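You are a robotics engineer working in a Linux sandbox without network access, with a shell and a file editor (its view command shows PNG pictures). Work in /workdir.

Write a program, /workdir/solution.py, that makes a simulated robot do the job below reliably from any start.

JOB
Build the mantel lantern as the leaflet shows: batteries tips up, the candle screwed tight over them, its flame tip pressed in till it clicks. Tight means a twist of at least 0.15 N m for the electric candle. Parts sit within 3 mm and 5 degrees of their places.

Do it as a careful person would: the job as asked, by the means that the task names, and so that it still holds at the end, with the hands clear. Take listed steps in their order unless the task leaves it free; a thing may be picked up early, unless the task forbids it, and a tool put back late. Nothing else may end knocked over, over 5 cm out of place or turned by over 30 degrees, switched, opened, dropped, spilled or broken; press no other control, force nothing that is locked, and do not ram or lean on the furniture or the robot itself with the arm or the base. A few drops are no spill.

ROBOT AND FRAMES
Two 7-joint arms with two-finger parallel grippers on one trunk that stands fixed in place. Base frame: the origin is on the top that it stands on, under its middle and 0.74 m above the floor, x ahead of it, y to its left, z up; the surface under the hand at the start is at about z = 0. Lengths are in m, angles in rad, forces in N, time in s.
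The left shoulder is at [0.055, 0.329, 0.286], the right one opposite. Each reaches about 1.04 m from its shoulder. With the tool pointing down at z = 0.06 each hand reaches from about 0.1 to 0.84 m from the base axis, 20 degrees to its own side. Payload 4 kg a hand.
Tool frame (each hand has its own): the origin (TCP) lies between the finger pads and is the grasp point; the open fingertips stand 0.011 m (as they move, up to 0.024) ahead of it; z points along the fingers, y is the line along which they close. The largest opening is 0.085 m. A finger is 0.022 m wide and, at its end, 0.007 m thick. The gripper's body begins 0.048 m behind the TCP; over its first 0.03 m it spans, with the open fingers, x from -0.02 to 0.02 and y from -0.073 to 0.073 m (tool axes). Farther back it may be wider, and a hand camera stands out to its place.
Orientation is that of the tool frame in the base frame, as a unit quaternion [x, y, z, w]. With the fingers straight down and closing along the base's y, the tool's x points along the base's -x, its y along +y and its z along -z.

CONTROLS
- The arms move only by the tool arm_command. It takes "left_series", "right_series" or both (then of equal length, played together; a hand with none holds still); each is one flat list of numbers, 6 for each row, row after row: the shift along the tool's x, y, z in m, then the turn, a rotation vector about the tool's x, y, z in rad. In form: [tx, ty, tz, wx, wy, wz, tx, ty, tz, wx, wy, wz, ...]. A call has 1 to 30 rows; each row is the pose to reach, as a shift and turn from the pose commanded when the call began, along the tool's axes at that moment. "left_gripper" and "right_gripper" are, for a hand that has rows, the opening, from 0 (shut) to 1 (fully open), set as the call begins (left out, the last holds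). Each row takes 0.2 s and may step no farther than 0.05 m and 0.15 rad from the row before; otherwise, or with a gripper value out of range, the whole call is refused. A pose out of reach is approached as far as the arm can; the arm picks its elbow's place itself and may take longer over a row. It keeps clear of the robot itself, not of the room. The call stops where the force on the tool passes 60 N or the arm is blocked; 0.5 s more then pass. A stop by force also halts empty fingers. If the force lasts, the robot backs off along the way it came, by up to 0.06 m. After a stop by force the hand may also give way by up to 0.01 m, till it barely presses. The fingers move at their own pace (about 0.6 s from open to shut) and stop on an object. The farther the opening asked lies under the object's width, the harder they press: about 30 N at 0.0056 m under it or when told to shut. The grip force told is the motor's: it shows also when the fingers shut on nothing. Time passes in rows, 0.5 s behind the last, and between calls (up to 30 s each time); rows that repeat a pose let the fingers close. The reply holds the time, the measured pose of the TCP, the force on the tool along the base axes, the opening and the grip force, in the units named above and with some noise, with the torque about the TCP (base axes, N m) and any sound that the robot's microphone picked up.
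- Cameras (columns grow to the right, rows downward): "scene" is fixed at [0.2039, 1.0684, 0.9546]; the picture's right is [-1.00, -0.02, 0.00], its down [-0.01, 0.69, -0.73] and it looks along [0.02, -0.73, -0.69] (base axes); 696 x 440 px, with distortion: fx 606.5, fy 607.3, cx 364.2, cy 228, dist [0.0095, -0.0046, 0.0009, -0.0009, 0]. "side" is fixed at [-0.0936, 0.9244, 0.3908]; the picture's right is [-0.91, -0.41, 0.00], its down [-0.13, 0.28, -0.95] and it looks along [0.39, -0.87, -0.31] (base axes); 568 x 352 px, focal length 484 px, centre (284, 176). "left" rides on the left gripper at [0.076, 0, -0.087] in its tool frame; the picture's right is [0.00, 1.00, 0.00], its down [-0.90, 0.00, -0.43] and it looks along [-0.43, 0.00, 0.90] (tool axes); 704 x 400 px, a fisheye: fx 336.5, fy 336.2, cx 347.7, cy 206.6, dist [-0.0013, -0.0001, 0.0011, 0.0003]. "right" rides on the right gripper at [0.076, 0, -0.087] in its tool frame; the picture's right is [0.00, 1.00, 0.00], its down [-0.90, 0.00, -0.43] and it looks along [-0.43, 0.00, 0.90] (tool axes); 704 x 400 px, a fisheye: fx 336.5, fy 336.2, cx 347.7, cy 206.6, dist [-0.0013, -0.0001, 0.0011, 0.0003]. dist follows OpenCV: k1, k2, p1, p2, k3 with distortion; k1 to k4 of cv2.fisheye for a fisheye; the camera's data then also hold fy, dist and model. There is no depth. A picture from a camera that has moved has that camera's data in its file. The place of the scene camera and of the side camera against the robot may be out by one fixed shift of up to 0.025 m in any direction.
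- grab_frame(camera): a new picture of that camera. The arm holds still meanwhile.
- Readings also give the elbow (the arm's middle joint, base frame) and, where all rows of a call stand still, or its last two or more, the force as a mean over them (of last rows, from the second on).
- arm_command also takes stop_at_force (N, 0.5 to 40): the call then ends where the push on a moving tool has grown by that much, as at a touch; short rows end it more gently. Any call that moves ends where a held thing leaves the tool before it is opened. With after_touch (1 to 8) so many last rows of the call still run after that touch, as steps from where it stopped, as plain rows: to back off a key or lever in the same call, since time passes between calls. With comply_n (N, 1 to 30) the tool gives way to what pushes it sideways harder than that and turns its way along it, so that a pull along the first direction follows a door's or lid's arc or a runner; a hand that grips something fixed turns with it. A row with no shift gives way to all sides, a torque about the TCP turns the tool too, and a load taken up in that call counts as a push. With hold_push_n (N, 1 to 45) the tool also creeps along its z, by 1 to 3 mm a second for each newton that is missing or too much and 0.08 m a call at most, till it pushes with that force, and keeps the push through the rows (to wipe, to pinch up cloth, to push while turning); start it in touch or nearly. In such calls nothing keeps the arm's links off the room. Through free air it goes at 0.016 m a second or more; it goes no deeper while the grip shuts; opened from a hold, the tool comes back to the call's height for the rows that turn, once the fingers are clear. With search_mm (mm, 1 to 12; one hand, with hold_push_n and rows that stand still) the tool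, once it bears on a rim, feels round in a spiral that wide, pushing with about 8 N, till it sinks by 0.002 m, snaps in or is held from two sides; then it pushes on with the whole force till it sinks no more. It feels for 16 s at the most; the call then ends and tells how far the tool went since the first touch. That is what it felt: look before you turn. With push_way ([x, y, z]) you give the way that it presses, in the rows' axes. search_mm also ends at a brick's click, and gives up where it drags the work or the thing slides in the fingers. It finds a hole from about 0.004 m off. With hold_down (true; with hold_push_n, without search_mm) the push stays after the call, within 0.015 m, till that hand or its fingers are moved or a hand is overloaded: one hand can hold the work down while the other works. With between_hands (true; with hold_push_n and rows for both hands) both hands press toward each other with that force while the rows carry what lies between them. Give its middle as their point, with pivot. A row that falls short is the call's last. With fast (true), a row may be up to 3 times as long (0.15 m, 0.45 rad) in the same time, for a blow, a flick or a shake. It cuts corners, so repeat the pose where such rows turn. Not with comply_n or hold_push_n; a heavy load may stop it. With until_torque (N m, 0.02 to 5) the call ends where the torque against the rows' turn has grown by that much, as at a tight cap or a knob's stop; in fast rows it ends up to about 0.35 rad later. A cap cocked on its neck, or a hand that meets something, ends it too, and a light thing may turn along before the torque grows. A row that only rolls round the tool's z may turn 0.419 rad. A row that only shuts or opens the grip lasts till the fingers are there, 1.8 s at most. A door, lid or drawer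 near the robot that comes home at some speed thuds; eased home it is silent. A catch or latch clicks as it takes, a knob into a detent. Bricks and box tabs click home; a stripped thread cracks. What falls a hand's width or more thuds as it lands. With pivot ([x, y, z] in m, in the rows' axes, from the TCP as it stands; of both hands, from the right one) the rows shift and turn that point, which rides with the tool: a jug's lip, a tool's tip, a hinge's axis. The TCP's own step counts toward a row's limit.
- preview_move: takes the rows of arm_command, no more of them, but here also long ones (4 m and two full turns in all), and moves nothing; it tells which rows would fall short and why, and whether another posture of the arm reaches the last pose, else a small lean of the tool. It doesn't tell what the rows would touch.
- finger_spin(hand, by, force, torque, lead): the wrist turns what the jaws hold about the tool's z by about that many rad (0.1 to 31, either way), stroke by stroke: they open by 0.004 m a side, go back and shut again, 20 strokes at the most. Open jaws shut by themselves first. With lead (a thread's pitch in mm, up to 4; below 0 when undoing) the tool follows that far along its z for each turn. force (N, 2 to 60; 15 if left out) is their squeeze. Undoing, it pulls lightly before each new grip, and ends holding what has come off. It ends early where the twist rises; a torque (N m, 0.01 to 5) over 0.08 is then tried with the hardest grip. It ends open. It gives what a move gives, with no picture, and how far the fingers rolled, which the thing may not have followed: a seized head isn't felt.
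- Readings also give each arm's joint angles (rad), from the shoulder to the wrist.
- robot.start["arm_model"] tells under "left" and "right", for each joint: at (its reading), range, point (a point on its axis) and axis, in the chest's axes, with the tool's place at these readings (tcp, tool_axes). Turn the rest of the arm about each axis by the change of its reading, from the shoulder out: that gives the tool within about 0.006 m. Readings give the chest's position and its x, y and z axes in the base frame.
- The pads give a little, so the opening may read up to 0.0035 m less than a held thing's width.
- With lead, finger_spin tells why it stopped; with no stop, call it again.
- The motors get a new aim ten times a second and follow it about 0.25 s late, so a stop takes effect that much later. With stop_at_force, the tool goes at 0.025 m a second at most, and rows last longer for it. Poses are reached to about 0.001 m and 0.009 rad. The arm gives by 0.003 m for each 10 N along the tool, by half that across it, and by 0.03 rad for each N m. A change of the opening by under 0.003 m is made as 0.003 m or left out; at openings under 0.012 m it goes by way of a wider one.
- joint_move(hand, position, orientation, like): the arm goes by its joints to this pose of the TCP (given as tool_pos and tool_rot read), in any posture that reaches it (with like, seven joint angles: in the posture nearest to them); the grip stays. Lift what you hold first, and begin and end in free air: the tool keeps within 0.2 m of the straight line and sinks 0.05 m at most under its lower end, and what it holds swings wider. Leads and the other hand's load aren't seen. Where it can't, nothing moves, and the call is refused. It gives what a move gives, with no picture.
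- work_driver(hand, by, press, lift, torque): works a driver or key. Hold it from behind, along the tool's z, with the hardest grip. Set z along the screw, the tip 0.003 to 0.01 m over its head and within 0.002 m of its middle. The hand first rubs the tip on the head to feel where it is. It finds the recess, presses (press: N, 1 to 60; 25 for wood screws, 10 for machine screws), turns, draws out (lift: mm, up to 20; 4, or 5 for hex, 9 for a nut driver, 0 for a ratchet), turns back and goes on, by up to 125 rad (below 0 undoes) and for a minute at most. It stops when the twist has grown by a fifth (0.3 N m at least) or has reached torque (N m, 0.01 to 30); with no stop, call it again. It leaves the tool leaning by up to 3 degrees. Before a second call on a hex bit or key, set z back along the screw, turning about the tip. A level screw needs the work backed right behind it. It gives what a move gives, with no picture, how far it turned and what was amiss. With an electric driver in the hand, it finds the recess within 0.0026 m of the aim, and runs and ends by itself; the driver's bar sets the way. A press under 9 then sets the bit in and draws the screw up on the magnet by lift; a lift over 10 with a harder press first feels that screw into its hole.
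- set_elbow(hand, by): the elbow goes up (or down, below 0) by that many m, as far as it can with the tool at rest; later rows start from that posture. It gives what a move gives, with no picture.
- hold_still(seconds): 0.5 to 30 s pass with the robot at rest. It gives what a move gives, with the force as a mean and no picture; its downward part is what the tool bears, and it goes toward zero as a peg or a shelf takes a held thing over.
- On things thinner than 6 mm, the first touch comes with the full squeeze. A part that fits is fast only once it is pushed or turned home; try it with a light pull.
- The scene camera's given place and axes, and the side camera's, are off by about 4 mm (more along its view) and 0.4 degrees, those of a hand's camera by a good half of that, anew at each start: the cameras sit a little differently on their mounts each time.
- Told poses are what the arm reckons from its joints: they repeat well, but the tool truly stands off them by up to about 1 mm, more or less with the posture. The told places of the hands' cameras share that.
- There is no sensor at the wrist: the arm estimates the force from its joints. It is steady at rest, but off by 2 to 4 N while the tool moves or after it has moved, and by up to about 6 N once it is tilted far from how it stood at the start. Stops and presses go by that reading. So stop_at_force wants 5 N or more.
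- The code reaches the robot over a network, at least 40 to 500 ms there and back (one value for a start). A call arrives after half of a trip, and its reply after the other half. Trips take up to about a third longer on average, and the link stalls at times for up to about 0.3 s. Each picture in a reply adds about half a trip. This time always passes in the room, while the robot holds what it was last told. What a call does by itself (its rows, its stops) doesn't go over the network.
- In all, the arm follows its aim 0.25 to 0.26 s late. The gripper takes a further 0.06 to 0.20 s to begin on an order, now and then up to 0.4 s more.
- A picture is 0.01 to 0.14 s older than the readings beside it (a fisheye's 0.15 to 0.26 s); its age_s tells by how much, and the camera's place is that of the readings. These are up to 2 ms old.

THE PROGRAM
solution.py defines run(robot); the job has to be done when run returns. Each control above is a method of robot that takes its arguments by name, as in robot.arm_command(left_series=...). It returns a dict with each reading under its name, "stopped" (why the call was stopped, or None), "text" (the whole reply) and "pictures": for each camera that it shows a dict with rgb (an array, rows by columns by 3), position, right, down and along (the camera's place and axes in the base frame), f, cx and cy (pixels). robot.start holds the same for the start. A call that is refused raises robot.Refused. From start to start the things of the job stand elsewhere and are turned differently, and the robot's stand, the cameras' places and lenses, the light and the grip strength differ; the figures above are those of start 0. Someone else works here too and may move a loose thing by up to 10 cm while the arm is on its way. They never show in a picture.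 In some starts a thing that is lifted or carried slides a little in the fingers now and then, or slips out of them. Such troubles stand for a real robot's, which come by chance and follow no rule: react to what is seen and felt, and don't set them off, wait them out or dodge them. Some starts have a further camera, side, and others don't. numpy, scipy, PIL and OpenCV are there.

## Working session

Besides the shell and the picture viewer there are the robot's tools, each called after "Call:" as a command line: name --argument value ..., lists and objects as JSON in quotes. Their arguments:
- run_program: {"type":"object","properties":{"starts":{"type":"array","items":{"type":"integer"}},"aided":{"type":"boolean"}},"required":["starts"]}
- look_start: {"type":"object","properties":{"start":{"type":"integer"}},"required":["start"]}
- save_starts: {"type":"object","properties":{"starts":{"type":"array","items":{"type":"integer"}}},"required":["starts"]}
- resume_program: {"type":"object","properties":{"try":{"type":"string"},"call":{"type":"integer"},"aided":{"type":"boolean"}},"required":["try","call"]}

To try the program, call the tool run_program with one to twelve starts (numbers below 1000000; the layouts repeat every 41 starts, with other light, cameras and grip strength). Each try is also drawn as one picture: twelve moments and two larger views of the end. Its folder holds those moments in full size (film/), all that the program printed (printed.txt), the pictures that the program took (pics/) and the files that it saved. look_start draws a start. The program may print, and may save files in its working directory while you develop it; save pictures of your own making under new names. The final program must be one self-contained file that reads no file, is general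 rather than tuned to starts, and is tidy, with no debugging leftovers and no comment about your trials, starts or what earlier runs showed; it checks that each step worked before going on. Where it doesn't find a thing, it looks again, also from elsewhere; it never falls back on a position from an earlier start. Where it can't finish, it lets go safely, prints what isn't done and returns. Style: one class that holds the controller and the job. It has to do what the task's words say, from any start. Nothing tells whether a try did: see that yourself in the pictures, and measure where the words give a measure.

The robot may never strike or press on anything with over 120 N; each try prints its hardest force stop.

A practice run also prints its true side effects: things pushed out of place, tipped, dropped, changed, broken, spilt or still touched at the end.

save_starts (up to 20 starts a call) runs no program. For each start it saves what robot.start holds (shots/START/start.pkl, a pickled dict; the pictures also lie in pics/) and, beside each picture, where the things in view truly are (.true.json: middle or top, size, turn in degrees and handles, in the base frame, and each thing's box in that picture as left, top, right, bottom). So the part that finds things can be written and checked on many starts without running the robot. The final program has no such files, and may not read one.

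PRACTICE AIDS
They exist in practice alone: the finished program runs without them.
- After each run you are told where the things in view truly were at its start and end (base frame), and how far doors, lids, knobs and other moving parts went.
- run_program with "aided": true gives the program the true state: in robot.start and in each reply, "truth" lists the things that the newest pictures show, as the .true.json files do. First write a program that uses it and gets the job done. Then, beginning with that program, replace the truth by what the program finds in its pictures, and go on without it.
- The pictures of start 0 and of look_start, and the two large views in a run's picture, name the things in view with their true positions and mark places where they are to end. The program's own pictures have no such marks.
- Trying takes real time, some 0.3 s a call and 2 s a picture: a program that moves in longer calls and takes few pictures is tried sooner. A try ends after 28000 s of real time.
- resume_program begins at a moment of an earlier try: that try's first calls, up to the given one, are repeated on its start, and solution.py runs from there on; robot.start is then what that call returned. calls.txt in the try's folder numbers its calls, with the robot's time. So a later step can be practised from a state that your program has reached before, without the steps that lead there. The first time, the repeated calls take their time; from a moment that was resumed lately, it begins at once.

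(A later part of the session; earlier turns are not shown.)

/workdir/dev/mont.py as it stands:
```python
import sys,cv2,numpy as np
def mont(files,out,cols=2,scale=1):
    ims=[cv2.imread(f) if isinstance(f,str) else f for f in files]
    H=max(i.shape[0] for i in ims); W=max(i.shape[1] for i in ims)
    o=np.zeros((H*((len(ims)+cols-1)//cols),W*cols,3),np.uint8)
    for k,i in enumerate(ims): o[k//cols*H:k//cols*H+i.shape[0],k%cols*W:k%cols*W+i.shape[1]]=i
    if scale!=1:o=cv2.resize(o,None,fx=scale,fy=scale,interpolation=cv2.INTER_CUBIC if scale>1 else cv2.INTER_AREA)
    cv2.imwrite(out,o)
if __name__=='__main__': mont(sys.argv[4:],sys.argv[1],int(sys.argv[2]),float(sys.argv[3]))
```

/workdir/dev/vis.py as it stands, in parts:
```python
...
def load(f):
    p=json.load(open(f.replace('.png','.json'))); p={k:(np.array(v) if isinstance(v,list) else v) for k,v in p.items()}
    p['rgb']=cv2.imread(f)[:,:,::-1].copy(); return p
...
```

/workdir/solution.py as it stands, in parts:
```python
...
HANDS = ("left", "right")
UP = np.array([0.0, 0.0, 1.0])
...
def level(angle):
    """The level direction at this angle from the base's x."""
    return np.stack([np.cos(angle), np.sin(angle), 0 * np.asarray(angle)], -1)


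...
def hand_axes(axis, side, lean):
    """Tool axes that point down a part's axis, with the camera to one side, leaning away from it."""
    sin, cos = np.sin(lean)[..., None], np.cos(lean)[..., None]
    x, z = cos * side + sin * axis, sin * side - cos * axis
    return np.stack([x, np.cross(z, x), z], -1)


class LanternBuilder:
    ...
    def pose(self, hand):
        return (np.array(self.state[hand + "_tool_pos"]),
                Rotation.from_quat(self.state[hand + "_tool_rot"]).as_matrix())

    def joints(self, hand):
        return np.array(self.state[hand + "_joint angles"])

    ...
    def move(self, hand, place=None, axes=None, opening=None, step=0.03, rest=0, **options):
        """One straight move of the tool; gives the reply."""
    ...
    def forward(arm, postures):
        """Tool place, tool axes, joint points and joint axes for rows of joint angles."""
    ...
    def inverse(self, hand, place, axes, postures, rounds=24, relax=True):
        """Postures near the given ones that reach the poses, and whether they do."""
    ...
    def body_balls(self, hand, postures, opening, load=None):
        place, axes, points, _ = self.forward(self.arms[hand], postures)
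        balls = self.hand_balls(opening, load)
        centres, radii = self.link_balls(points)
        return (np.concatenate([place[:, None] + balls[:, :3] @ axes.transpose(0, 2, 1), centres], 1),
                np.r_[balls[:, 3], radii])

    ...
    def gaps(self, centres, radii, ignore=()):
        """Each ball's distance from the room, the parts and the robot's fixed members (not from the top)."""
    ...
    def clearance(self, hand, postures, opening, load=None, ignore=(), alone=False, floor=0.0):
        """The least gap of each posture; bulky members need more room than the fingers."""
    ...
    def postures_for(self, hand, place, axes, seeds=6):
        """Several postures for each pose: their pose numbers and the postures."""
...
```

```bash
cd /workdir && ls . src dev runs && cat build.sh && cat src/00_head.py
```

```text
.:
__pycache__
build.sh
dev
pics
runs
shots
solution.py
src
start0
summ.py
v

dev:
arm6.py
base.py
e1.py
e2.py
e3.py
e4.py
kin.py
m1.py
mk.sh
mont.py
survey.py
t_overlay.py
vis.py

runs:
003_start4
004_start4
005_start0
006_start0
007_start6
008_start6
009_start6
010_start6
011_start6
012_start6
013_start0
013_start1
013_start2
013_start22
013_start27
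013_start28
013_start3
013_start5
013_start7
013_start8

src:
00_head.py
10_motion.py
cat src/*.py $@ > solution.py; python3 -m py_compile solution.py
"""Builds the mantel lantern: two batteries, candle, flame tip, chimney and roof onto the foot.

Every part is a body of revolution.  Its pose is (base, axis): the middle of its lower end and the
way from there to its upper end.  Lengths are in m, angles in rad, all in the robot's base frame.
"""
import math

import cv2
import numpy as np
from scipy.spatial import cKDTree
from scipy.spatial.transform import Rotation

HANDS = ("left", "right")
UP = np.array([0.0, 0.0, 1.0])
FULL_OPEN = 0.085
CAMERA_AT = np.array([0.076, 0.0, -0.087])      # hand camera in the tool frame
CAMERA_ALONG = np.array([-0.4317, 0.0, 0.902])

# Cylinders (radius, from, to along the axis) that enclose each part.
SOLID = {
    "foot": [(0.056, 0, 0.012), (0.047, 0, 0.017), (0.036, 0, 0.028), (0.018, 0, 0.05)],
    "battery": [(0.007, 0, 0.05)],
    "candle": [(0.023, 0, 0.076)],
    "flame": [(0.004, 0, 0.045), (0.007, 0.012, 0.034)],
    "chimney": [(0.0295, 0, 0.135)],
    "roof": [(0.036, 0, 0.018), (0.025, 0, 0.025), (0.011, 0, 0.05)],
}


class Setback(Exception):
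    """A step did not go as planned and has to be tried anew."""


def unit(v):
    v = np.asarray(v, float)
    return v / (np.linalg.norm(v, axis=-1, keepdims=True) + 1e-12)


def level(angle):
    """The level direction at this angle from the base's x."""
    return np.stack([np.cos(angle), np.sin(angle), 0 * np.asarray(angle)], -1)


def turned(vector):
    return Rotation.from_rotvec(vector).as_matrix()


def across(axis):
    """Two directions square to the axis and to each other."""
    first = unit(np.cross(axis, UP) if abs(axis[2]) < 0.9 else np.cross([0, 1.0, 0], axis))
    return first, np.cross(axis, first)


def hand_axes(axis, side, lean):
    """Tool axes that point down a part's axis, with the camera to one side, leaning away from it."""
    sin, cos = np.sin(lean)[..., None], np.cos(lean)[..., None]
    x, z = cos * side + sin * axis, sin * side - cos * axis
    return np.stack([x, np.cross(z, x), z], -1)
```

```bash
cd /workdir && cat src/10_motion.py && cat dev/survey.py && cat dev/t_overlay.py
```

```text
class LanternBuilder:
    def __init__(self, robot):
        self.robot = robot
        self.state = dict(robot.start)
        self.random = np.random.default_rng(0)
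        self.arms = {hand: self.read_arm(hand) for hand in HANDS}
        self.mount = {hand: np.zeros(6) for hand in HANDS}   # how each hand camera sits off its told place
        self.calibrated = set()
        self.parts = {}                                      # name -> (base, axis) of what is not in a hand
        self.held = {hand: None for hand in HANDS}           # (name, base, axis) in the tool frame
        self.room = {"unseen": self.convex([UP, -level(0.0)], [0.27, -0.12]),      # guesses till the first look
                     "ahead": self.convex([-level(0.0)], [-0.7]),
                     "left": self.convex([[0, -1, 0]], [-0.47]), "right": self.convex([[0, 1, 0]], [-0.47])}

    # ------------------------------------------------------------------ controls

    def send(self, control, **arguments):
        reply = getattr(self.robot, control)(**arguments)
        self.state.update(reply)
        return reply

    def pose(self, hand):
        return (np.array(self.state[hand + "_tool_pos"]),
                Rotation.from_quat(self.state[hand + "_tool_rot"]).as_matrix())

    def joints(self, hand):
        return np.array(self.state[hand + "_joint angles"])

    def opening(self, hand):
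        return self.state[hand + "_grip_width"]

    def move(self, hand, place=None, axes=None, opening=None, step=0.03, rest=0, **options):
        """One straight move of the tool; gives the reply."""
        here, now = self.pose(hand)
        shift = np.zeros(3) if place is None else now.T @ (place - here)
        turn = np.zeros(3) if axes is None else Rotation.from_matrix(now.T @ axes).as_rotvec()
        count = math.ceil(max(np.linalg.norm(shift) / step, np.linalg.norm(turn) / 0.14, 1))
        count = min(count, 30 - rest)
        shares = np.minimum(np.arange(1, count + rest + 1) / count, 1)
        options[hand + "_series"] = np.outer(shares, np.r_[shift, turn]).ravel().tolist()
        if opening is not None:
            options[hand + "_gripper"] = float(np.clip(opening / FULL_OPEN, 0, 1))
        reply = self.send("arm_command", **options)
        self.check_hold(hand)
        return reply

    def reach(self, hand, place, axes=None, within=0.002, **options):
        """A straight move through free air, corrected till the tool is there."""
        for _ in range(4):
            reply = self.move(hand, place, axes, **options)
            miss = np.linalg.norm(self.pose(hand)[0] - place)
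            if reply["stopped"] or miss > 0.012:
                raise Setback(f"the {hand} hand did not get to its pose")
            if miss < within:
                break

    def check_hold(self, hand):
        if self.held[hand] and self.opening(hand) < 0.003:
            name, self.held[hand] = self.held[hand][0], None
            raise Setback(f"the {name} slipped out of the fingers")

    # ------------------------------------------------------------------ kinematics

    def read_arm(self, hand):
        """The arm's joint axes in the base frame, and a stock of postures to start searches from."""
        model = self.state["arm_model"][hand]
        chest, origin = np.array(self.state["chest axes"]).T, np.array(self.state["chest position"])
        arm = {"at": np.array(model["at"]), "range": np.array(model["range"]).T,
               "point": np.array(model["point"]) @ chest.T + origin, "axis": unit(np.array(model["axis"]) @ chest.T),
               "tcp": chest @ model["tcp"] + origin,
               "axes": Rotation.from_matrix(chest @ np.array(model["tool_axes"]).T).as_matrix()}
        stock = self.random.uniform([-2.4, -0.4, -1.0, 0.1, -2.9, -2, -3], [2.4, 1.8, 1.0, 2.5, 2.9, 2, 3], (200000, 7))
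        place, axes = self.forward(arm, stock)[:2]
        useful = (axes[:, 2, 2] < 0.3) & (place[:, 2] > -0.05) & (place[:, 2] < 0.55) & (place[:, 0] > -0.15)
        arm["stock"], arm["index"] = stock[useful], cKDTree(self.pose_key(place[useful], axes[useful]))
        return arm

    @staticmethod
    def pose_key(place, axes):
        return np.hstack([place - 0.31 * axes[:, :, 2], 0.25 * axes[:, :, 2], 0.12 * axes[:, :, 0]])

    @staticmethod
    def forward(arm, postures):
        """Tool place, tool axes, joint points and joint axes for rows of joint angles."""
        turn, shift = np.tile(np.eye(3), (len(postures), 1, 1)), np.zeros((len(postures), 3))
        points, axes = [], []
        for point, axis, angle in zip(arm["point"], arm["axis"], (postures - arm["at"]).T[:, :, None, None]):
            points.append(turn @ point + shift)
            axes.append(turn @ axis)
            cross = np.cross(np.eye(3), axis)
            turn = turn @ (np.eye(3) + np.sin(angle) * cross + (1 - np.cos(angle)) * (cross @ cross))
            shift = points[-1] - turn @ point
        return turn @ arm["tcp"] + shift, turn @ arm["axes"], np.stack(points, 1), np.stack(axes, 1)

    def inverse(self, hand, place, axes, postures, rounds=24, relax=True):
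        """Postures near the given ones that reach the poses, and whether they do."""
        arm = self.arms[hand]
        low, high = arm["range"]
        postures = np.array(postures, float)
        for left in range(rounds, -1, -1):
            tcp, now, points, ways = self.forward(arm, postures)
            error = np.hstack([place - tcp, 0.3 * Rotation.from_matrix(axes @ now.transpose(0, 2, 1)).as_rotvec()])
            if not left:
                return postures, np.linalg.norm(error, axis=1) < 0.002
            wish = np.zeros_like(postures)
            if relax and left > 5:
                wish = -0.5 * ((2 * postures - low - high) / (high - low)) ** 7
                wish[:, 2] -= 0.25 * postures[:, 2]
            gain = np.concatenate([np.cross(ways, tcp[:, None] - points), 0.3 * ways], 2)
            jacobian = gain.transpose(0, 2, 1)
            need = error[..., None] - jacobian @ wish[..., None]
            change = wish + (gain @ np.linalg.solve(jacobian @ gain + 3e-4 * np.eye(6), need))[..., 0]
            change /= np.maximum(1, np.abs(change).max(1, keepdims=True) / 0.5)
            postures = np.clip(postures + change, low + 0.06, high - 0.06)

    def strain(self, hand, postures):
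        """A cost for joints near their ends, a straight wrist and an elbow swung far out."""
        low, high = self.arms[hand]["range"]
        margin = np.minimum(postures - low, high - postures)
        return (12 * (np.maximum(0, 0.45 - margin) ** 2).sum(1) + 8 * np.maximum(0, 0.35 - np.abs(postures[:, 5])) ** 2
                + 0.15 * postures[:, 2] ** 2 + 0.02 * postures[:, 4] ** 2)

    # ------------------------------------------------------------------ clearance

    @staticmethod
    def convex(normals, offsets):
        return np.array(normals, float), np.array(offsets, float)

    @staticmethod
    def finger_reach(opening):
        """How far the fingertips stand ahead of the TCP."""
        return 0.024 - 0.057 * (1 - math.sqrt(1 - ((opening / 2 - 0.006) / 0.057) ** 2))

    def hand_balls(self, opening, load=None):
        """Balls (x, y, z, radius) in the tool frame that stand for the hand and for what it holds."""
        tip, half = self.finger_reach(opening), opening / 2
        finger = [(x, half + 0.0035, tip - 0.003, 0.004) for x in (-0.0075, 0, 0.0075)]
        finger += [(x, half + 0.004, tip - 0.012, 0.005) for x in (-0.0065, 0.0065)]
        finger += [(x, half + 0.0065, tip - 0.023, 0.0075) for x in (-0.005, 0.005)]
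        finger += [(0, half + 0.011, tip - 0.036, 0.013), (0, half + 0.014, tip - 0.053, 0.019),
                   (0, 0.03 + 0.27 * opening, -0.062, 0.023), (0, 0.04, -0.09, 0.025), (0.052, 0.024, -0.172, 0.032)]
        balls = finger + [(x, -y, z, r) for x, y, z, r in finger]
        balls += [(0, 0, -0.085, 0.04), (0, 0, -0.12, 0.043), (0.078, 0, -0.097, 0.028), (0.05, 0, -0.125, 0.025)]
        balls += [(0, 0, z, 0.05) for z in (-0.16, -0.2, -0.24, -0.275, -0.31)]
        if load:
            name, base, axis = load
            for radius, low, high in SOLID[name.split()[0]]:
                inset = min(radius * 0.6, (high - low) / 2)
                balls += [(*(base + axis * s), radius) for s in np.linspace(low + inset, high - inset, 3)]
        return np.array(balls)

    @staticmethod
    def link_balls(points):
        """Balls along the upper arm and the forearm."""
        centres = [points[:, a] + share * (points[:, b] - points[:, a])
                   for a, b, shares in ((1, 3, (0.3, 0.48, 0.66, 0.84, 1)), (3, 5, (0.2, 0.4, 0.6, 0.8))) for share in shares]
        return np.stack(centres, 1), np.array([0.055] * 4 + [0.078] + [0.055] * 4)

    def body_balls(self, hand, postures, opening, load=None):
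        place, axes, points, _ = self.forward(self.arms[hand], postures)
        balls = self.hand_balls(opening, load)
        centres, radii = self.link_balls(points)
        return (np.concatenate([place[:, None] + balls[:, :3] @ axes.transpose(0, 2, 1), centres], 1),
                np.r_[balls[:, 3], radii])

    @staticmethod
    def cylinder_distance(points, base, axis, radius, low, high):
        along = (points - base) @ axis
        out = np.sqrt(np.maximum(((points - base) ** 2).sum(-1) - along ** 2, 0)) - radius
        over = np.maximum(low - along, along - high)
        return np.hypot(np.maximum(out, 0), np.maximum(over, 0)) + np.minimum(np.maximum(out, over), 0)

    def robot_cylinders(self):
        """The two arms' stands and the post between them."""
        return [(self.arms[hand]["point"][1] * [1, 1, 0], UP, 0.055, 0, 0.34) for hand in HANDS] + [
            (np.zeros(3), UP, 0.047, 0, 0.09), (0.1 * UP, level(0.0), 0.032, -0.1, 0.07),
            (0.1 * UP, unit([-0.25, 0, 1]), 0.03, 0, 0.9)]

    def gaps(self, centres, radii, ignore=()):
        """Each ball's distance from the room, the parts and the robot's fixed members (not from the top)."""
        gap = np.full(centres.shape[:-1], 1.0)
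        for normals, offsets in self.room.values():
            gap = np.minimum(gap, (centres @ normals.T - offsets).max(-1))
        for name, (base, axis) in self.parts.items():
            for solid in SOLID[name.split()[0]] if name not in ignore else ():
                gap = np.minimum(gap, self.cylinder_distance(centres, base, axis, *solid))
        for cylinder in self.robot_cylinders():
            gap = np.minimum(gap, self.cylinder_distance(centres, *cylinder) - 0.008)
        return gap - radii

    def clearance(self, hand, postures, opening, load=None, ignore=(), alone=False, floor=0.0):
        """The least gap of each posture; bulky members need more room than the fingers."""
        centres, radii = self.body_balls(hand, postures, opening, load)
        gap = np.minimum(self.gaps(centres, radii, ignore), centres[..., 2] - radii - floor)
        if not alone:
            other = HANDS[hand == "left"]
            far, sizes = self.body_balls(other, self.joints(other)[None], self.opening(other), self.held[other])
            far, sizes = far[0, sizes > 0.012], sizes[sizes > 0.012]
            square = (centres ** 2).sum(-1, keepdims=True) - 2 * centres @ far.T + (far ** 2).sum(-1)
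            gap = np.minimum(gap, (np.sqrt(np.maximum(square, 0)) - sizes).min(-1) - radii - 0.015)
        return (gap - np.where(radii > 0.045, 0.012, 0)).min(1)

    # ------------------------------------------------------------------ paths

    def postures_for(self, hand, place, axes, seeds=6):
        """Several postures for each pose: their pose numbers and the postures."""
        arm = self.arms[hand]
        near = arm["index"].query(self.pose_key(place, axes), seeds)[1]
        number = np.repeat(np.arange(len(place)), seeds)
        postures, good = self.inverse(hand, place[number], axes[number], arm["stock"][near.ravel()])
        good &= np.abs(postures[:, 2]) < 1.7
        return number[good], postures[good]

    @staticmethod
    def sampled(corners, spacing=0.05):
        """Postures along a path that is straight in the joints between its corners."""
        pieces = [np.linspace(a, b, 2 + int(np.abs((b - a) * [1, 1, 0.7, 0.8, 0.5, 0.5, 0.25]).max() / spacing))
                  for a, b in zip(corners, corners[1:])]
        return np.vstack(pieces)

    def find_path(self, hand, start, goal, opening, load=None):
        """Corners of a short and low path clear of everything, or None."""
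        arm, ends = self.arms[hand], np.array([start, goal])
        place, axes = self.forward(arm, ends)[:2]
        raised = [self.inverse(hand, place + rise * UP, axes, ends, 10, False)[0] for rise in (0.05, 0.1, 0.17, 0.25)]
        paths = [[start, goal]]
        for first, last in raised:
            paths += [[start, first, goal], [start, last, goal], [start, first, last, goal]]
        low, high = arm["range"]
        for _ in range(120):
            first, last = raised[self.random.integers(4)] if self.random.random() < 0.6 else ends
            via = first + (last - first) * np.clip(self.random.normal(0.5, 0.45, 7), -0.1, 1.1)
            via += self.random.normal(0, 0.25, 7) * self.random.random()
            paths.append([start, first, np.clip(via, low + 0.1, high - 0.1), last, goal])
        at_ends = np.minimum(self.clearance(hand, ends, opening, load) - 0.003, 0.022)
        ranked = []
        for path in paths:
            postures = self.sampled(path)
            tcp = self.forward(arm, postures)[0]
            length = np.linalg.norm(np.diff(tcp, axis=0), axis=1).sum() + 0.05 * np.abs(np.diff(postures, axis=0)).sum()
            ranked.append((length + 0.02 * len(path) + (3 if load else 0.5) * tcp[:, 2].max(), len(ranked), path, postures, tcp))
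        for _, _, path, postures, tcp in sorted(ranked):
            need = (at_ends + 0.25 * np.linalg.norm(tcp[:, None] - place, axis=2)).min(1).clip(None, 0.022)
            if all((self.clearance(hand, postures[k::4], opening, load) >= need[k::4]).all() for k in (2, 0, 1, 3)
                   if len(postures) > k):
                return path
        return None

    def travel(self, hand, goal):
        """Takes the arm to a posture by a clear path."""
        path = self.find_path(hand, self.joints(hand), goal, self.opening(hand), self.held[hand])
        if path is None:
            raise Setback(f"no clear path for the {hand} arm")
        for start, end in zip(path, path[1:]):
            if np.abs(end - start).max() > 0.01:
                self.hop(hand, start, end)

    def hop(self, hand, start, end, splits=3):
        """One piece of a path; it is halved where it bends much or is refused."""
        place, axes = self.forward(self.arms[hand], np.linspace(start, end, 9))[:2]
        bend = np.linalg.norm(place - np.linspace(place[0], place[-1], 9), axis=1).max()
        if not splits or (bend < 0.12 and place[:, 2].min() > place[[0, -1], 2].min() - 0.03):
            try:
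                reply = self.send("joint_move", hand=hand, position=place[-1].tolist(), like=end.tolist(),
                                  orientation=Rotation.from_matrix(axes[-1]).as_quat().tolist())
                self.check_hold(hand)
                if reply["stopped"]:
                    raise Setback(f"the {hand} arm was stopped on its way")
                return
            except self.robot.Refused:
                if not splits:
                    return self.reach(hand, place[-1], axes[-1], within=0.01)
        self.hop(hand, start, (start + end) / 2, splits - 1)
        self.hop(hand, (start + end) / 2, end, splits - 1)

    def go_to_any(self, hand, place, axes, cost=0.0, margin=0.02):
        """Takes the hand to the cheapest of these poses that it can get to; gives its number."""
        number, postures = self.postures_for(hand, place, axes)
        if len(number):
            gap = self.clearance(hand, postures, self.opening(hand), self.held[hand])
            cost = (np.broadcast_to(cost, len(place))[number] + self.strain(hand, postures)
                    + 0.06 * np.abs(postures - self.joints(hand)).sum(1))
            for k in [k for k in np.argsort(cost) if gap[k] > margin][:12:2]:
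                if self.find_path(hand, self.joints(hand), postures[k], self.opening(hand), self.held[hand]):
                    self.travel(hand, postures[k])
                    return number[k]
        raise Setback(f"the {hand} hand has no way to its pose")

    def survey(self):
        for hand in HANDS:
            p,R=self.pose(hand); self.move(hand,np.r_[p[:2],0.40])
        for x,z,lean in ((0.27,0.40,0.25),(0.50,0.42,0.75)):
            for hand,side in zip(HANDS,(1,-1)):
                self.go_to_any(hand,np.array([[x,0.19*side,z]]),hand_axes(UP,level(0.0),np.array([lean])))
            for hand in HANDS: self.send('grab_frame',camera=hand)
            if x<0.3:
                for c in ('scene','side'): self.send('grab_frame',camera=c)
def run(robot):
    b=LanternBuilder(robot); b.survey()
import sys,pickle,time; sys.path.insert(0,'.'); sys.path.insert(0,'dev')
from solution import *
from mont import mont
class R: pass
ims=[]
for i,c in ((4,'scene'),(2,'scene'),(0,'side'),(7,'scene')):
    r=R(); r.start=pickle.load(open(f'shots/{i}/start.pkl','rb')); t=time.time(); b=LanternBuilder(r); print(time.time()-t,len(b.arms['left']['stock']))
    p=r.start['pictures'][c]; im=cv2.resize(p['rgb'][:,:,::-1],None,fx=1.4,fy=1.4); A=np.column_stack([p['right'],p['down'],p['along']])
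    def draw(C,rr,col):
        for x,q in zip(C,rr):
            y=(x-p['position'])@A
            if y[2]>0.1: cv2.circle(im,(int(1.4*(p['cx']+p['f']*y[0]/y[2])),int(1.4*(p['cy']+p['f']*y[1]/y[2]))),int(1.4*p['f']*q/y[2]),col,1)
    for h in HANDS:
        C,rr=b.body_balls(h,b.joints(h)[None],0.085); draw(C[0],rr,(0,255,0))
    for base,ax,rad,lo,hi in b.robot_cylinders():
        s=np.linspace(lo+.02,hi-.02,int((hi-lo)/.05)+1); draw(base+s[:,None]*ax,[rad]*len(s),(0,0,255))
    ims.append(im)
mont(ims,'v/a.png',2)
```

```bash
cd /workdir && cat dev/vis.py dev/mont.py && python3 dev/mont.py v/a.png 2 1.2 start0/pics/000_scene.png start0/pics/000_side.png start0/pics/000_left.png start0/pics/000_right.png; nproc; free -g
```

```text
import numpy as np, cv2, json, glob
from scipy.spatial.transform import Rotation as Rot
from scipy.ndimage import map_coordinates
from scipy.optimize import least_squares
np.set_printoptions(precision=4,suppress=True,linewidth=160)
def load(f):
    p=json.load(open(f.replace('.png','.json'))); p={k:(np.array(v) if isinstance(v,list) else v) for k,v in p.items()}
    p['rgb']=cv2.imread(f)[:,:,::-1].copy(); return p
def cam(p,cal=np.zeros(6)):
    A=np.column_stack([p['right'],p['down'],p['along']]); A=Rot.from_matrix(A).as_matrix()
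    return p['position']+A@cal[:3],A@Rot.from_rotvec(cal[3:]).as_matrix()
def proj(p,X,cal=np.zeros(6)):
    c,A=cam(p,cal); Y=(np.asarray(X)-c)@A; r=np.hypot(Y[...,0],Y[...,1])+1e-12; t=np.arctan2(r,Y[...,2]); k=p['dist']
    td=t*(1+k[0]*t**2+k[1]*t**4+k[2]*t**6+k[3]*t**8)
    return np.stack([p['cx']+p['f']*td*Y[...,0]/r,p['cy']+p['fy']*td*Y[...,1]/r],-1)
def basis(a):
    a=a/np.linalg.norm(a); u=np.cross(a,[0,0,1.]) if abs(a[2])<0.9 else np.cross([0,1.,0],a); u/=np.linalg.norm(u); return u,np.cross(a,u),a
def inside(prof,r,z):
    P=np.array(prof); ins=np.zeros(r.shape,bool)
    for (r0,z0),(r1,z1) in zip(P,np.roll(P,-1,0)):
        if z0!=z1: ins^=((z0>z)!=(z1>z))&(r<r0+(z-z0)*(r1-r0)/(z1-z0))
    return ins
def contour(prof,c,a,eye,rings=None,n=48,sides=True):
    "points, tangents, visible"
    u,v,a=basis(np.asarray(a,float)); P=[];T=[]
    ph=np.linspace(0,2*np.pi,n,endpoint=False); e=np.cos(ph)[:,None]*u+np.sin(ph)[:,None]*v; te=np.cross(a,e)
    for i in (rings if rings is not None else range(len(prof))):
        r,z=prof[i]
        if r!=0: P.append(c+r*e+z*a); T.append(te)
    ok=[np.ones(len(q),bool) for q in P]
    d=eye-c; dz=d@a; rho=np.hypot(d@u,d@v); p0=np.arctan2(d@v,d@u)
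    if sides:
      for (r0,z0),(r1,z1) in zip(prof,prof[1:]):
        k=(r0+(dz-z0)*(r1-r0)/(z1-z0))/rho if z1-z0>1e-5 else 9.
        for sg in(1,-1):
            an=p0+sg*np.arccos(np.clip(k,-1,1)); e1=np.cos(an)*u+np.sin(an)*v; t=np.linspace(.15,.85,6)[:,None]
            A=c+r0*e1+z0*a; Bq=c+r1*e1+z1*a; P.append(A+(Bq-A)*t); T.append(np.tile((Bq-A+1e-9)/np.linalg.norm(Bq-A+1e-9),(6,1))); ok.append(np.full(6,abs(k)<0.98))
    return np.vstack(P),np.vstack(T),np.concatenate(ok)
def visible(prof,c,a,P,eye):
    a=np.asarray(a,float)/np.linalg.norm(a); d=eye-P; d/=np.linalg.norm(d,axis=1)[:,None]
    S=P[:,None]+d[:,None]*np.geomspace(0.001,0.1,30)[None,:,None]-c; z=S@a; r=np.linalg.norm(S-z[...,None]*a,axis=-1)
    return ~inside(prof,r+0.0002,z).any(1)
def snap(p,uv,nrm,rng):
    if 'f32' not in p: p['f32']=cv2.GaussianBlur(np.sqrt(p['rgb'].astype(np.float32)*255),(0,0),0.7)
    t=np.arange(-rng-1,rng+1.01,0.5); tg=nrm[:,::-1]*[1,-1]; S=0
    for o in(-1,0,1):
        xy=(uv[:,None]+o*tg[:,None]+nrm[:,None]*t[None,:,None]).astype(np.float32); S=S+cv2.remap(p['f32'],xy[...,0],xy[...,1],cv2.INTER_CUBIC)/3
    g=np.linalg.norm(S[:,2:]-S[:,:-2],axis=-1); t=t[1:-1]; i=g[:,1:-1].argmax(1)+1; k=np.arange(len(g))
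    a,b,c=g[k,i-1],g[k,i],g[k,i+1]; pk=(b>=a)&(b>=c)
    return t[i]+0.25*(a-c)/np.minimum(a-2*b+c,-1e-6)*pk, b*pk
def fit(model,x0,pics,prior,ranges=(6,4,2,1.5),thr=5,show=None):
    "model(x,pic)->P,T,ok,cal"
    x=np.array(x0,float); x0=x.copy()
    for rng in ranges:
        obs=[]
        for p in pics:
            P,T,ok,cal=model(x,p,True); uv=proj(p,P,cal); tg=proj(p,P+1e-4*T,cal)-uv; n=tg[:,::-1]*[1,-1]/np.linalg.norm(tg,axis=1)[:,None]
            d,g=snap(p,uv,n,rng); H,W=p['rgb'].shape[:2]
            ok=ok&(g>thr)&(uv>4).all(1)&(uv<[W-5,H-5]).all(1); obs.append((ok,uv+n*d[:,None],n,np.sqrt(np.minimum(g,30)/30)))
        def res(x):
            o=[(x-x0)/prior*0.3]
            for p,(ok,q,n,w) in zip(pics,obs):
                P,T,_,cal=model(x,p,False); o.append((w*((proj(p,P,cal)-q)*n).sum(1))[ok])
            return np.concatenate(o)
        r=least_squares(res,x,loss='cauchy',f_scale=max(0.3,rng/5),x_scale=np.minimum(prior,0.002)); x=r.x
    print('n',len(r.fun),'med',np.median(np.abs(r.fun)))
    if show:
        ims=[]
        for p,(ok,q,n,w) in zip(pics,obs):
            P,T,vis,cal=model(x,p,True); uv=proj(p,P,cal); lo=np.maximum(uv[vis].min(0)-10,0).astype(int); hi=(uv[vis].max(0)+10).astype(int)
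            s=min(6,330/max(hi-lo)); im=cv2.resize(p['rgb'][lo[1]:hi[1],lo[0]:hi[0],::-1],None,fx=s,fy=s,interpolation=cv2.INTER_CUBIC)
            for a,o in zip(uv[vis],ok[vis]): cv2.circle(im,tuple(np.round((a-lo+.5)*s-.5).astype(int)),1,(0,255,0) if o else (0,0,255),-1)
            ims.append(im)
        from mont import mont; mont(ims,show,len(ims))
    return x
import sys,cv2,numpy as np
def mont(files,out,cols=2,scale=1):
    ims=[cv2.imread(f) if isinstance(f,str) else f for f in files]
    H=max(i.shape[0] for i in ims); W=max(i.shape[1] for i in ims)
    o=np.zeros((H*((len(ims)+cols-1)//cols),W*cols,3),np.uint8)
    for k,i in enumerate(ims): o[k//cols*H:k//cols*H+i.shape[0],k%cols*W:k%cols*W+i.shape[1]]=i
    if scale!=1:o=cv2.resize(o,None,fx=scale,fy=scale,interpolation=cv2.INTER_CUBIC if scale>1 else cv2.INTER_AREA)
    cv2.imwrite(out,o)
if __name__=='__main__': mont(sys.argv[4:],sys.argv[1],int(sys.argv[2]),float(sys.argv[3]))
2
               total        used        free      shared  buff/cache   available
Mem:               3           0           3           0           0           3
Swap:              0           0           0
```

View /workdir/v/a.png

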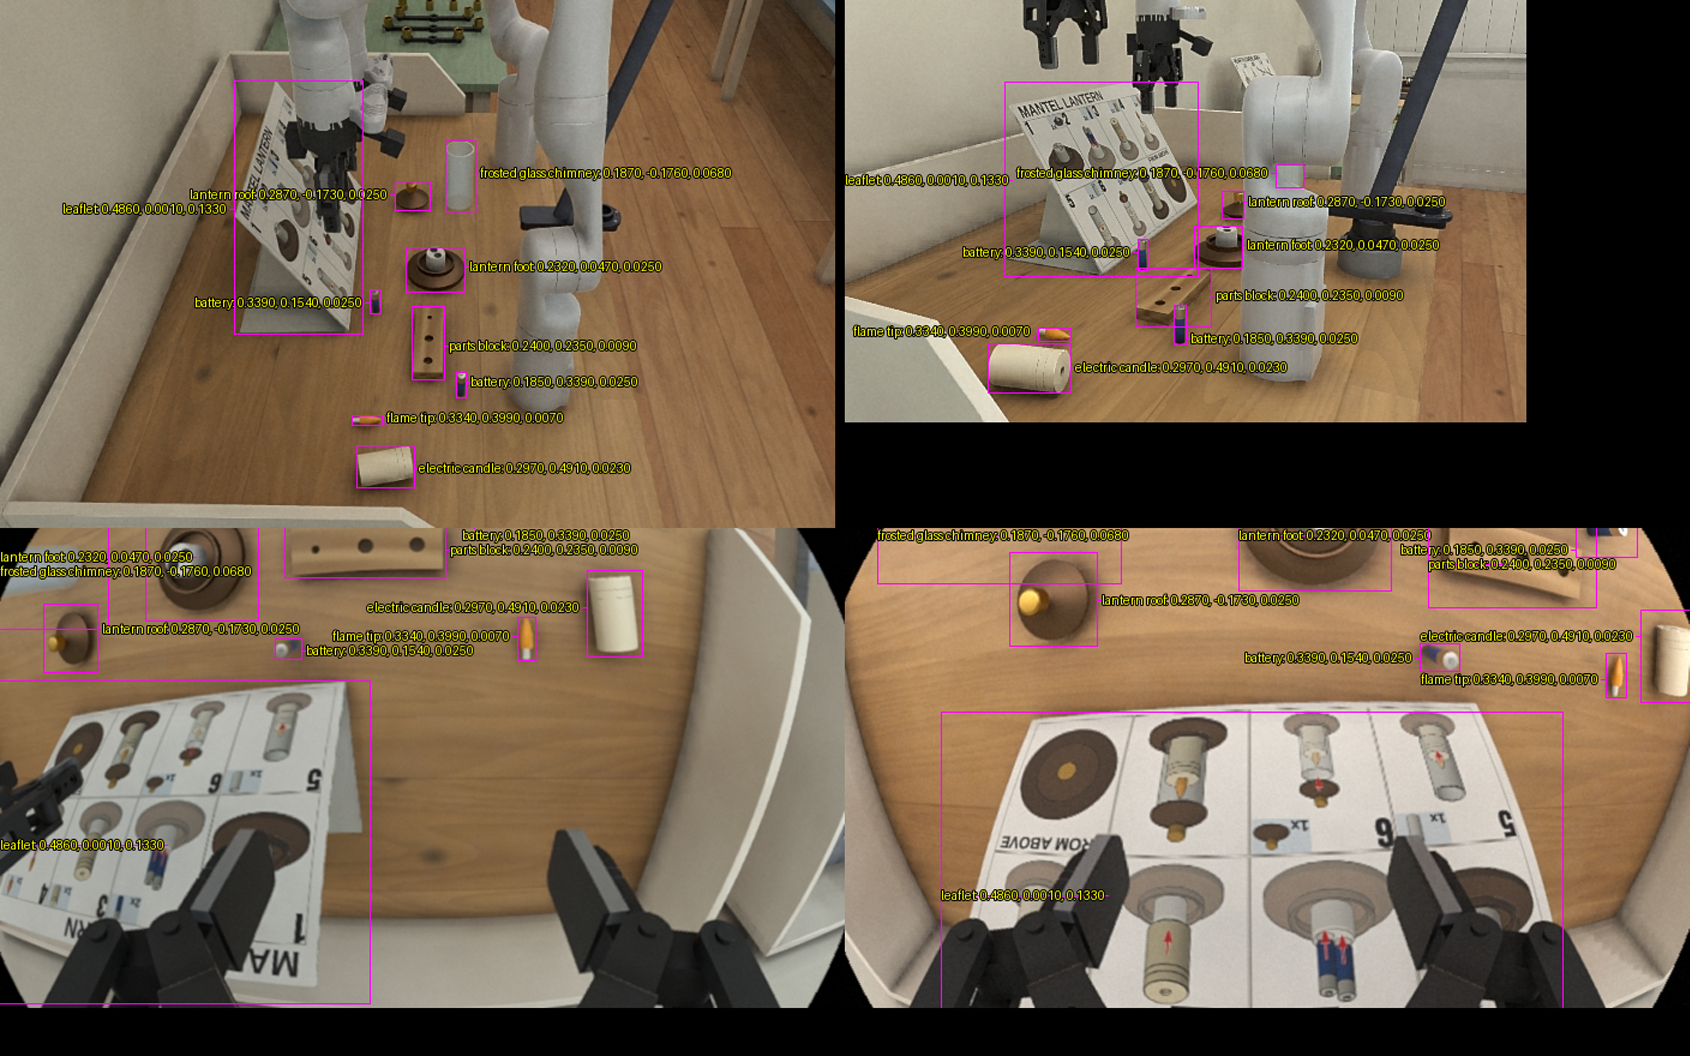

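```bash
cd /workdir && cat > dev/mock.py <<'E'
import sys,pickle,time,json; sys.path.insert(0,'.'); sys.path.insert(0,'dev')
import numpy as np
from scipy.spatial.transform import Rotation
np.set_printoptions(precision=4,suppress=True,linewidth=170)
class Mock:
    "kinematics only"
    class Refused(Exception): pass
    def __init__(s,i):
        s.i=i; s.start=pickle.load(open(f'shots/{i}/start.pkl','rb')); s.b=None; s.log=[]
    def put(s,h,q):
        p,R=s.b.forward(s.b.arms[h],np.array([q]))[:2]
        return {h+'_tool_pos':p[0].tolist(),h+'_tool_rot':Rotation.from_matrix(R[0]).as_quat().tolist(),h+'_joint angles':list(q),'stopped':None,'text':''}
    def joint_move(s,hand,position,orientation,like):
        s.log.append(('jm',hand,np.round(position,3))); return s.put(hand,np.array(like))
    def arm_command(s,**k):
        out={'stopped':None,'text':''}
        for h in('left','right'):
            if h+'_series' in k:
                p,R=s.b.pose(h); q=s.b.joints(h)
                for r in np.reshape(k[h+'_series'],(-1,6)):
                    q=s.b.inverse(h,(p+R@r[:3])[None],(R@Rotation.from_rotvec(r[3:]).as_matrix())[None],q[None],8,False)[0][0]
                out.update(s.put(h,q))
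                if h+'_gripper' in k: out[h+'_grip_width']=k[h+'_gripper']*.085
        return out
    def grab_frame(s,camera): return {'pictures':{}}
def truth(i):
    out={}
    import glob
    for f in glob.glob(f'shots/{i}/pics/*.true.json'):
        for t in json.load(open(f)) if isinstance(json.load(open(f)),list) else json.load(open(f))['things']:
            out[(t['name'],tuple(np.round(t.get('middle',t.get('top')),3)))]=t
    return list(out.values())
E
head -c 1500 shots/0/pics/*scene*.true.json; cat summ.py; cat > dev/t1.py <<'E'
from mock import *
from solution import *
r=Mock(0); b=r.b=LanternBuilder(r)
for hand in HANDS:
    p,R=b.pose(hand); b.move(hand,np.r_[p[:2],0.40])
pl=np.array([[0.27,0.19,0.40]]); ax=hand_axes(UP,level(0.0),np.array([0.25]))
print(ax)
n,q=b.postures_for('left',pl,ax); print(q)
for qq in list(q)+[b.joints('left')]:
    C,rr=b.body_balls('left',qq[None],0.085); g=b.gaps(C,rr)[0]; k=g.argmin(); print(b.clearance('left',qq[None],.085),b.clearance('left',qq[None],.085,alone=True),k,len(g),C[0,k],rr[k],g[k])
E
./build.sh; python3 dev/t1.py
```

```text
{"time_s": 0.0, "things": [{"name": "lantern foot", "centre": [0.232, 0.047, 0.025], "size": [0.112, 0.112, 0.05], "yaw": -64.0, "tilt": 0, "foot_top_z": [0.0, 0.05], "box": [338, 206, 387, 243]}, {"name": "battery", "centre": [0.185, 0.339, 0.025], "size": [0.014, 0.014, 0.05], "yaw": 109.0, "tilt": 0, "foot_top_z": [0.0, 0.05], "box": [380, 310, 388, 331]}, {"name": "battery", "centre": [0.339, 0.154, 0.025], "size": [0.014, 0.014, 0.05], "yaw": -171.0, "tilt": 0, "foot_top_z": [0.0, 0.05], "box": [308, 241, 317, 261]}, {"name": "frosted glass chimney", "centre": [0.187, -0.176, 0.068], "size": [0.059, 0.059, 0.135], "yaw": -12.0, "tilt": 0, "foot_top_z": [0.0, 0.135], "box": [371, 117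, 396, 176]}, {"name": "lantern roof", "centre": [0.287, -0.173, 0.025], "size": [0.072, 0.072, 0.05], "yaw": 106.0, "tilt": 0, "foot_top_z": [0.0, 0.05], "box": [329, 151, 358, 175]}, {"name": "electric candle", "centre": [0.297, 0.491, 0.023], "size": [0.046, 0.046, 0.076], "yaw": 13.0, "tilt": 90, "foot_top_z": [0.0, 0.046], "box": [297, 371, 345, 406]}, {"name": "flame tip", "centre": [0.334, 0.399, 0.007], "size": [0.014, 0.014, 0.045], "yaw": 98.0, "tilt": 91, "foot_top_z": [-0.001, 0.016], "box": [293, 346, 318, 354]}, {"name": "leaflet", "centre": [0.486, 0.001, 0.133], "size": [0.42, 0.193, 0.265], "yaw": -88.0, "tilt": 0, "foot_top_z": [0.0, 0.265], "box": [195, 67, 302, 278]}, {"name": "parts block", "centre": [0.24, 0.235, 0.009], "size": [0.15, 0.05, 0.018], "yaw": -90.0, "tilt": import json,pickle,glob,sys
for i in range(30):
    s=pickle.load(open(f'shots/{i}/start.pkl','rb'))
    th={}
    for f in glob.glob(f'shots/{i}/pics/*.true.json'):
        for t in json.load(open(f))['things']:
            th[(t['name'],tuple(t['centre']))]=t
    print('==',i,list(s['pictures']),'L',s['left_tool_pos'],'R',s['right_tool_pos'], 'chest',s['chest position'])
    print('   '+'; '.join(f"{k[0].split()[-1]} {t['centre'][0]:.3f},{t['centre'][1]:.3f},{t['centre'][2]:.3f} y{t['yaw']:.0f} t{t['tilt']}" for k,t in sorted(th.items())))
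    if len(sys.argv)>1: print('   '+'; '.join(f"{k[0].split()[-1]} {t['size']}" for k,t in sorted(th.items())))
[[[ 0.9689  0.      0.2474]
  [ 0.     -1.      0.    ]
  [ 0.2474  0.     -0.9689]]]
[[ 0.3397 -0.3035 -0.2887  1.8187  0.0608  1.4113 -0.6281]
 [ 0.808  -0.291   0.0035  1.8265  0.182   1.4332 -0.8139]
 [ 0.9242 -0.2942  0.0772  1.8285  0.2109  1.4418 -0.8583]
 [ 0.997  -0.2976  0.1231  1.8298  0.2291  1.448  -0.8863]
 [ 0.4498 -0.2967 -0.222   1.8204  0.0908  1.4146 -0.674 ]
 [ 1.6349 -0.3753  0.4852  1.8403 -2.7396 -1.5367  1.9777]]
[-0.009] [-0.009] 33 42 [0.0258 0.3479 0.406 ] 0.055 0.0030067200298142804
[-0.041] [-0.041] 37 42 [-0.0195  0.421   0.6888] 0.078 -0.0289856021117305
[-0.0503] [-0.0503] 37 42 [-0.009   0.4303  0.6886] 0.078 -0.038291560270555955
[-0.0559] [-0.0559] 37 42 [-0.002   0.4359  0.6882] 0.078 -0.043946720664914216
[-0.009] [-0.009] 37 42 [-0.0496  0.389   0.6877] 0.078 0.0029501964040793
[-0.1008] [-0.1008] 37 42 [0.0758 0.4808 0.6783] 0.078 -0.08882195116238421
[-0.0104] [-0.0104] 33 42 [0.0576 0.287  0.4046] 0.055 0.0015721413903280745
```

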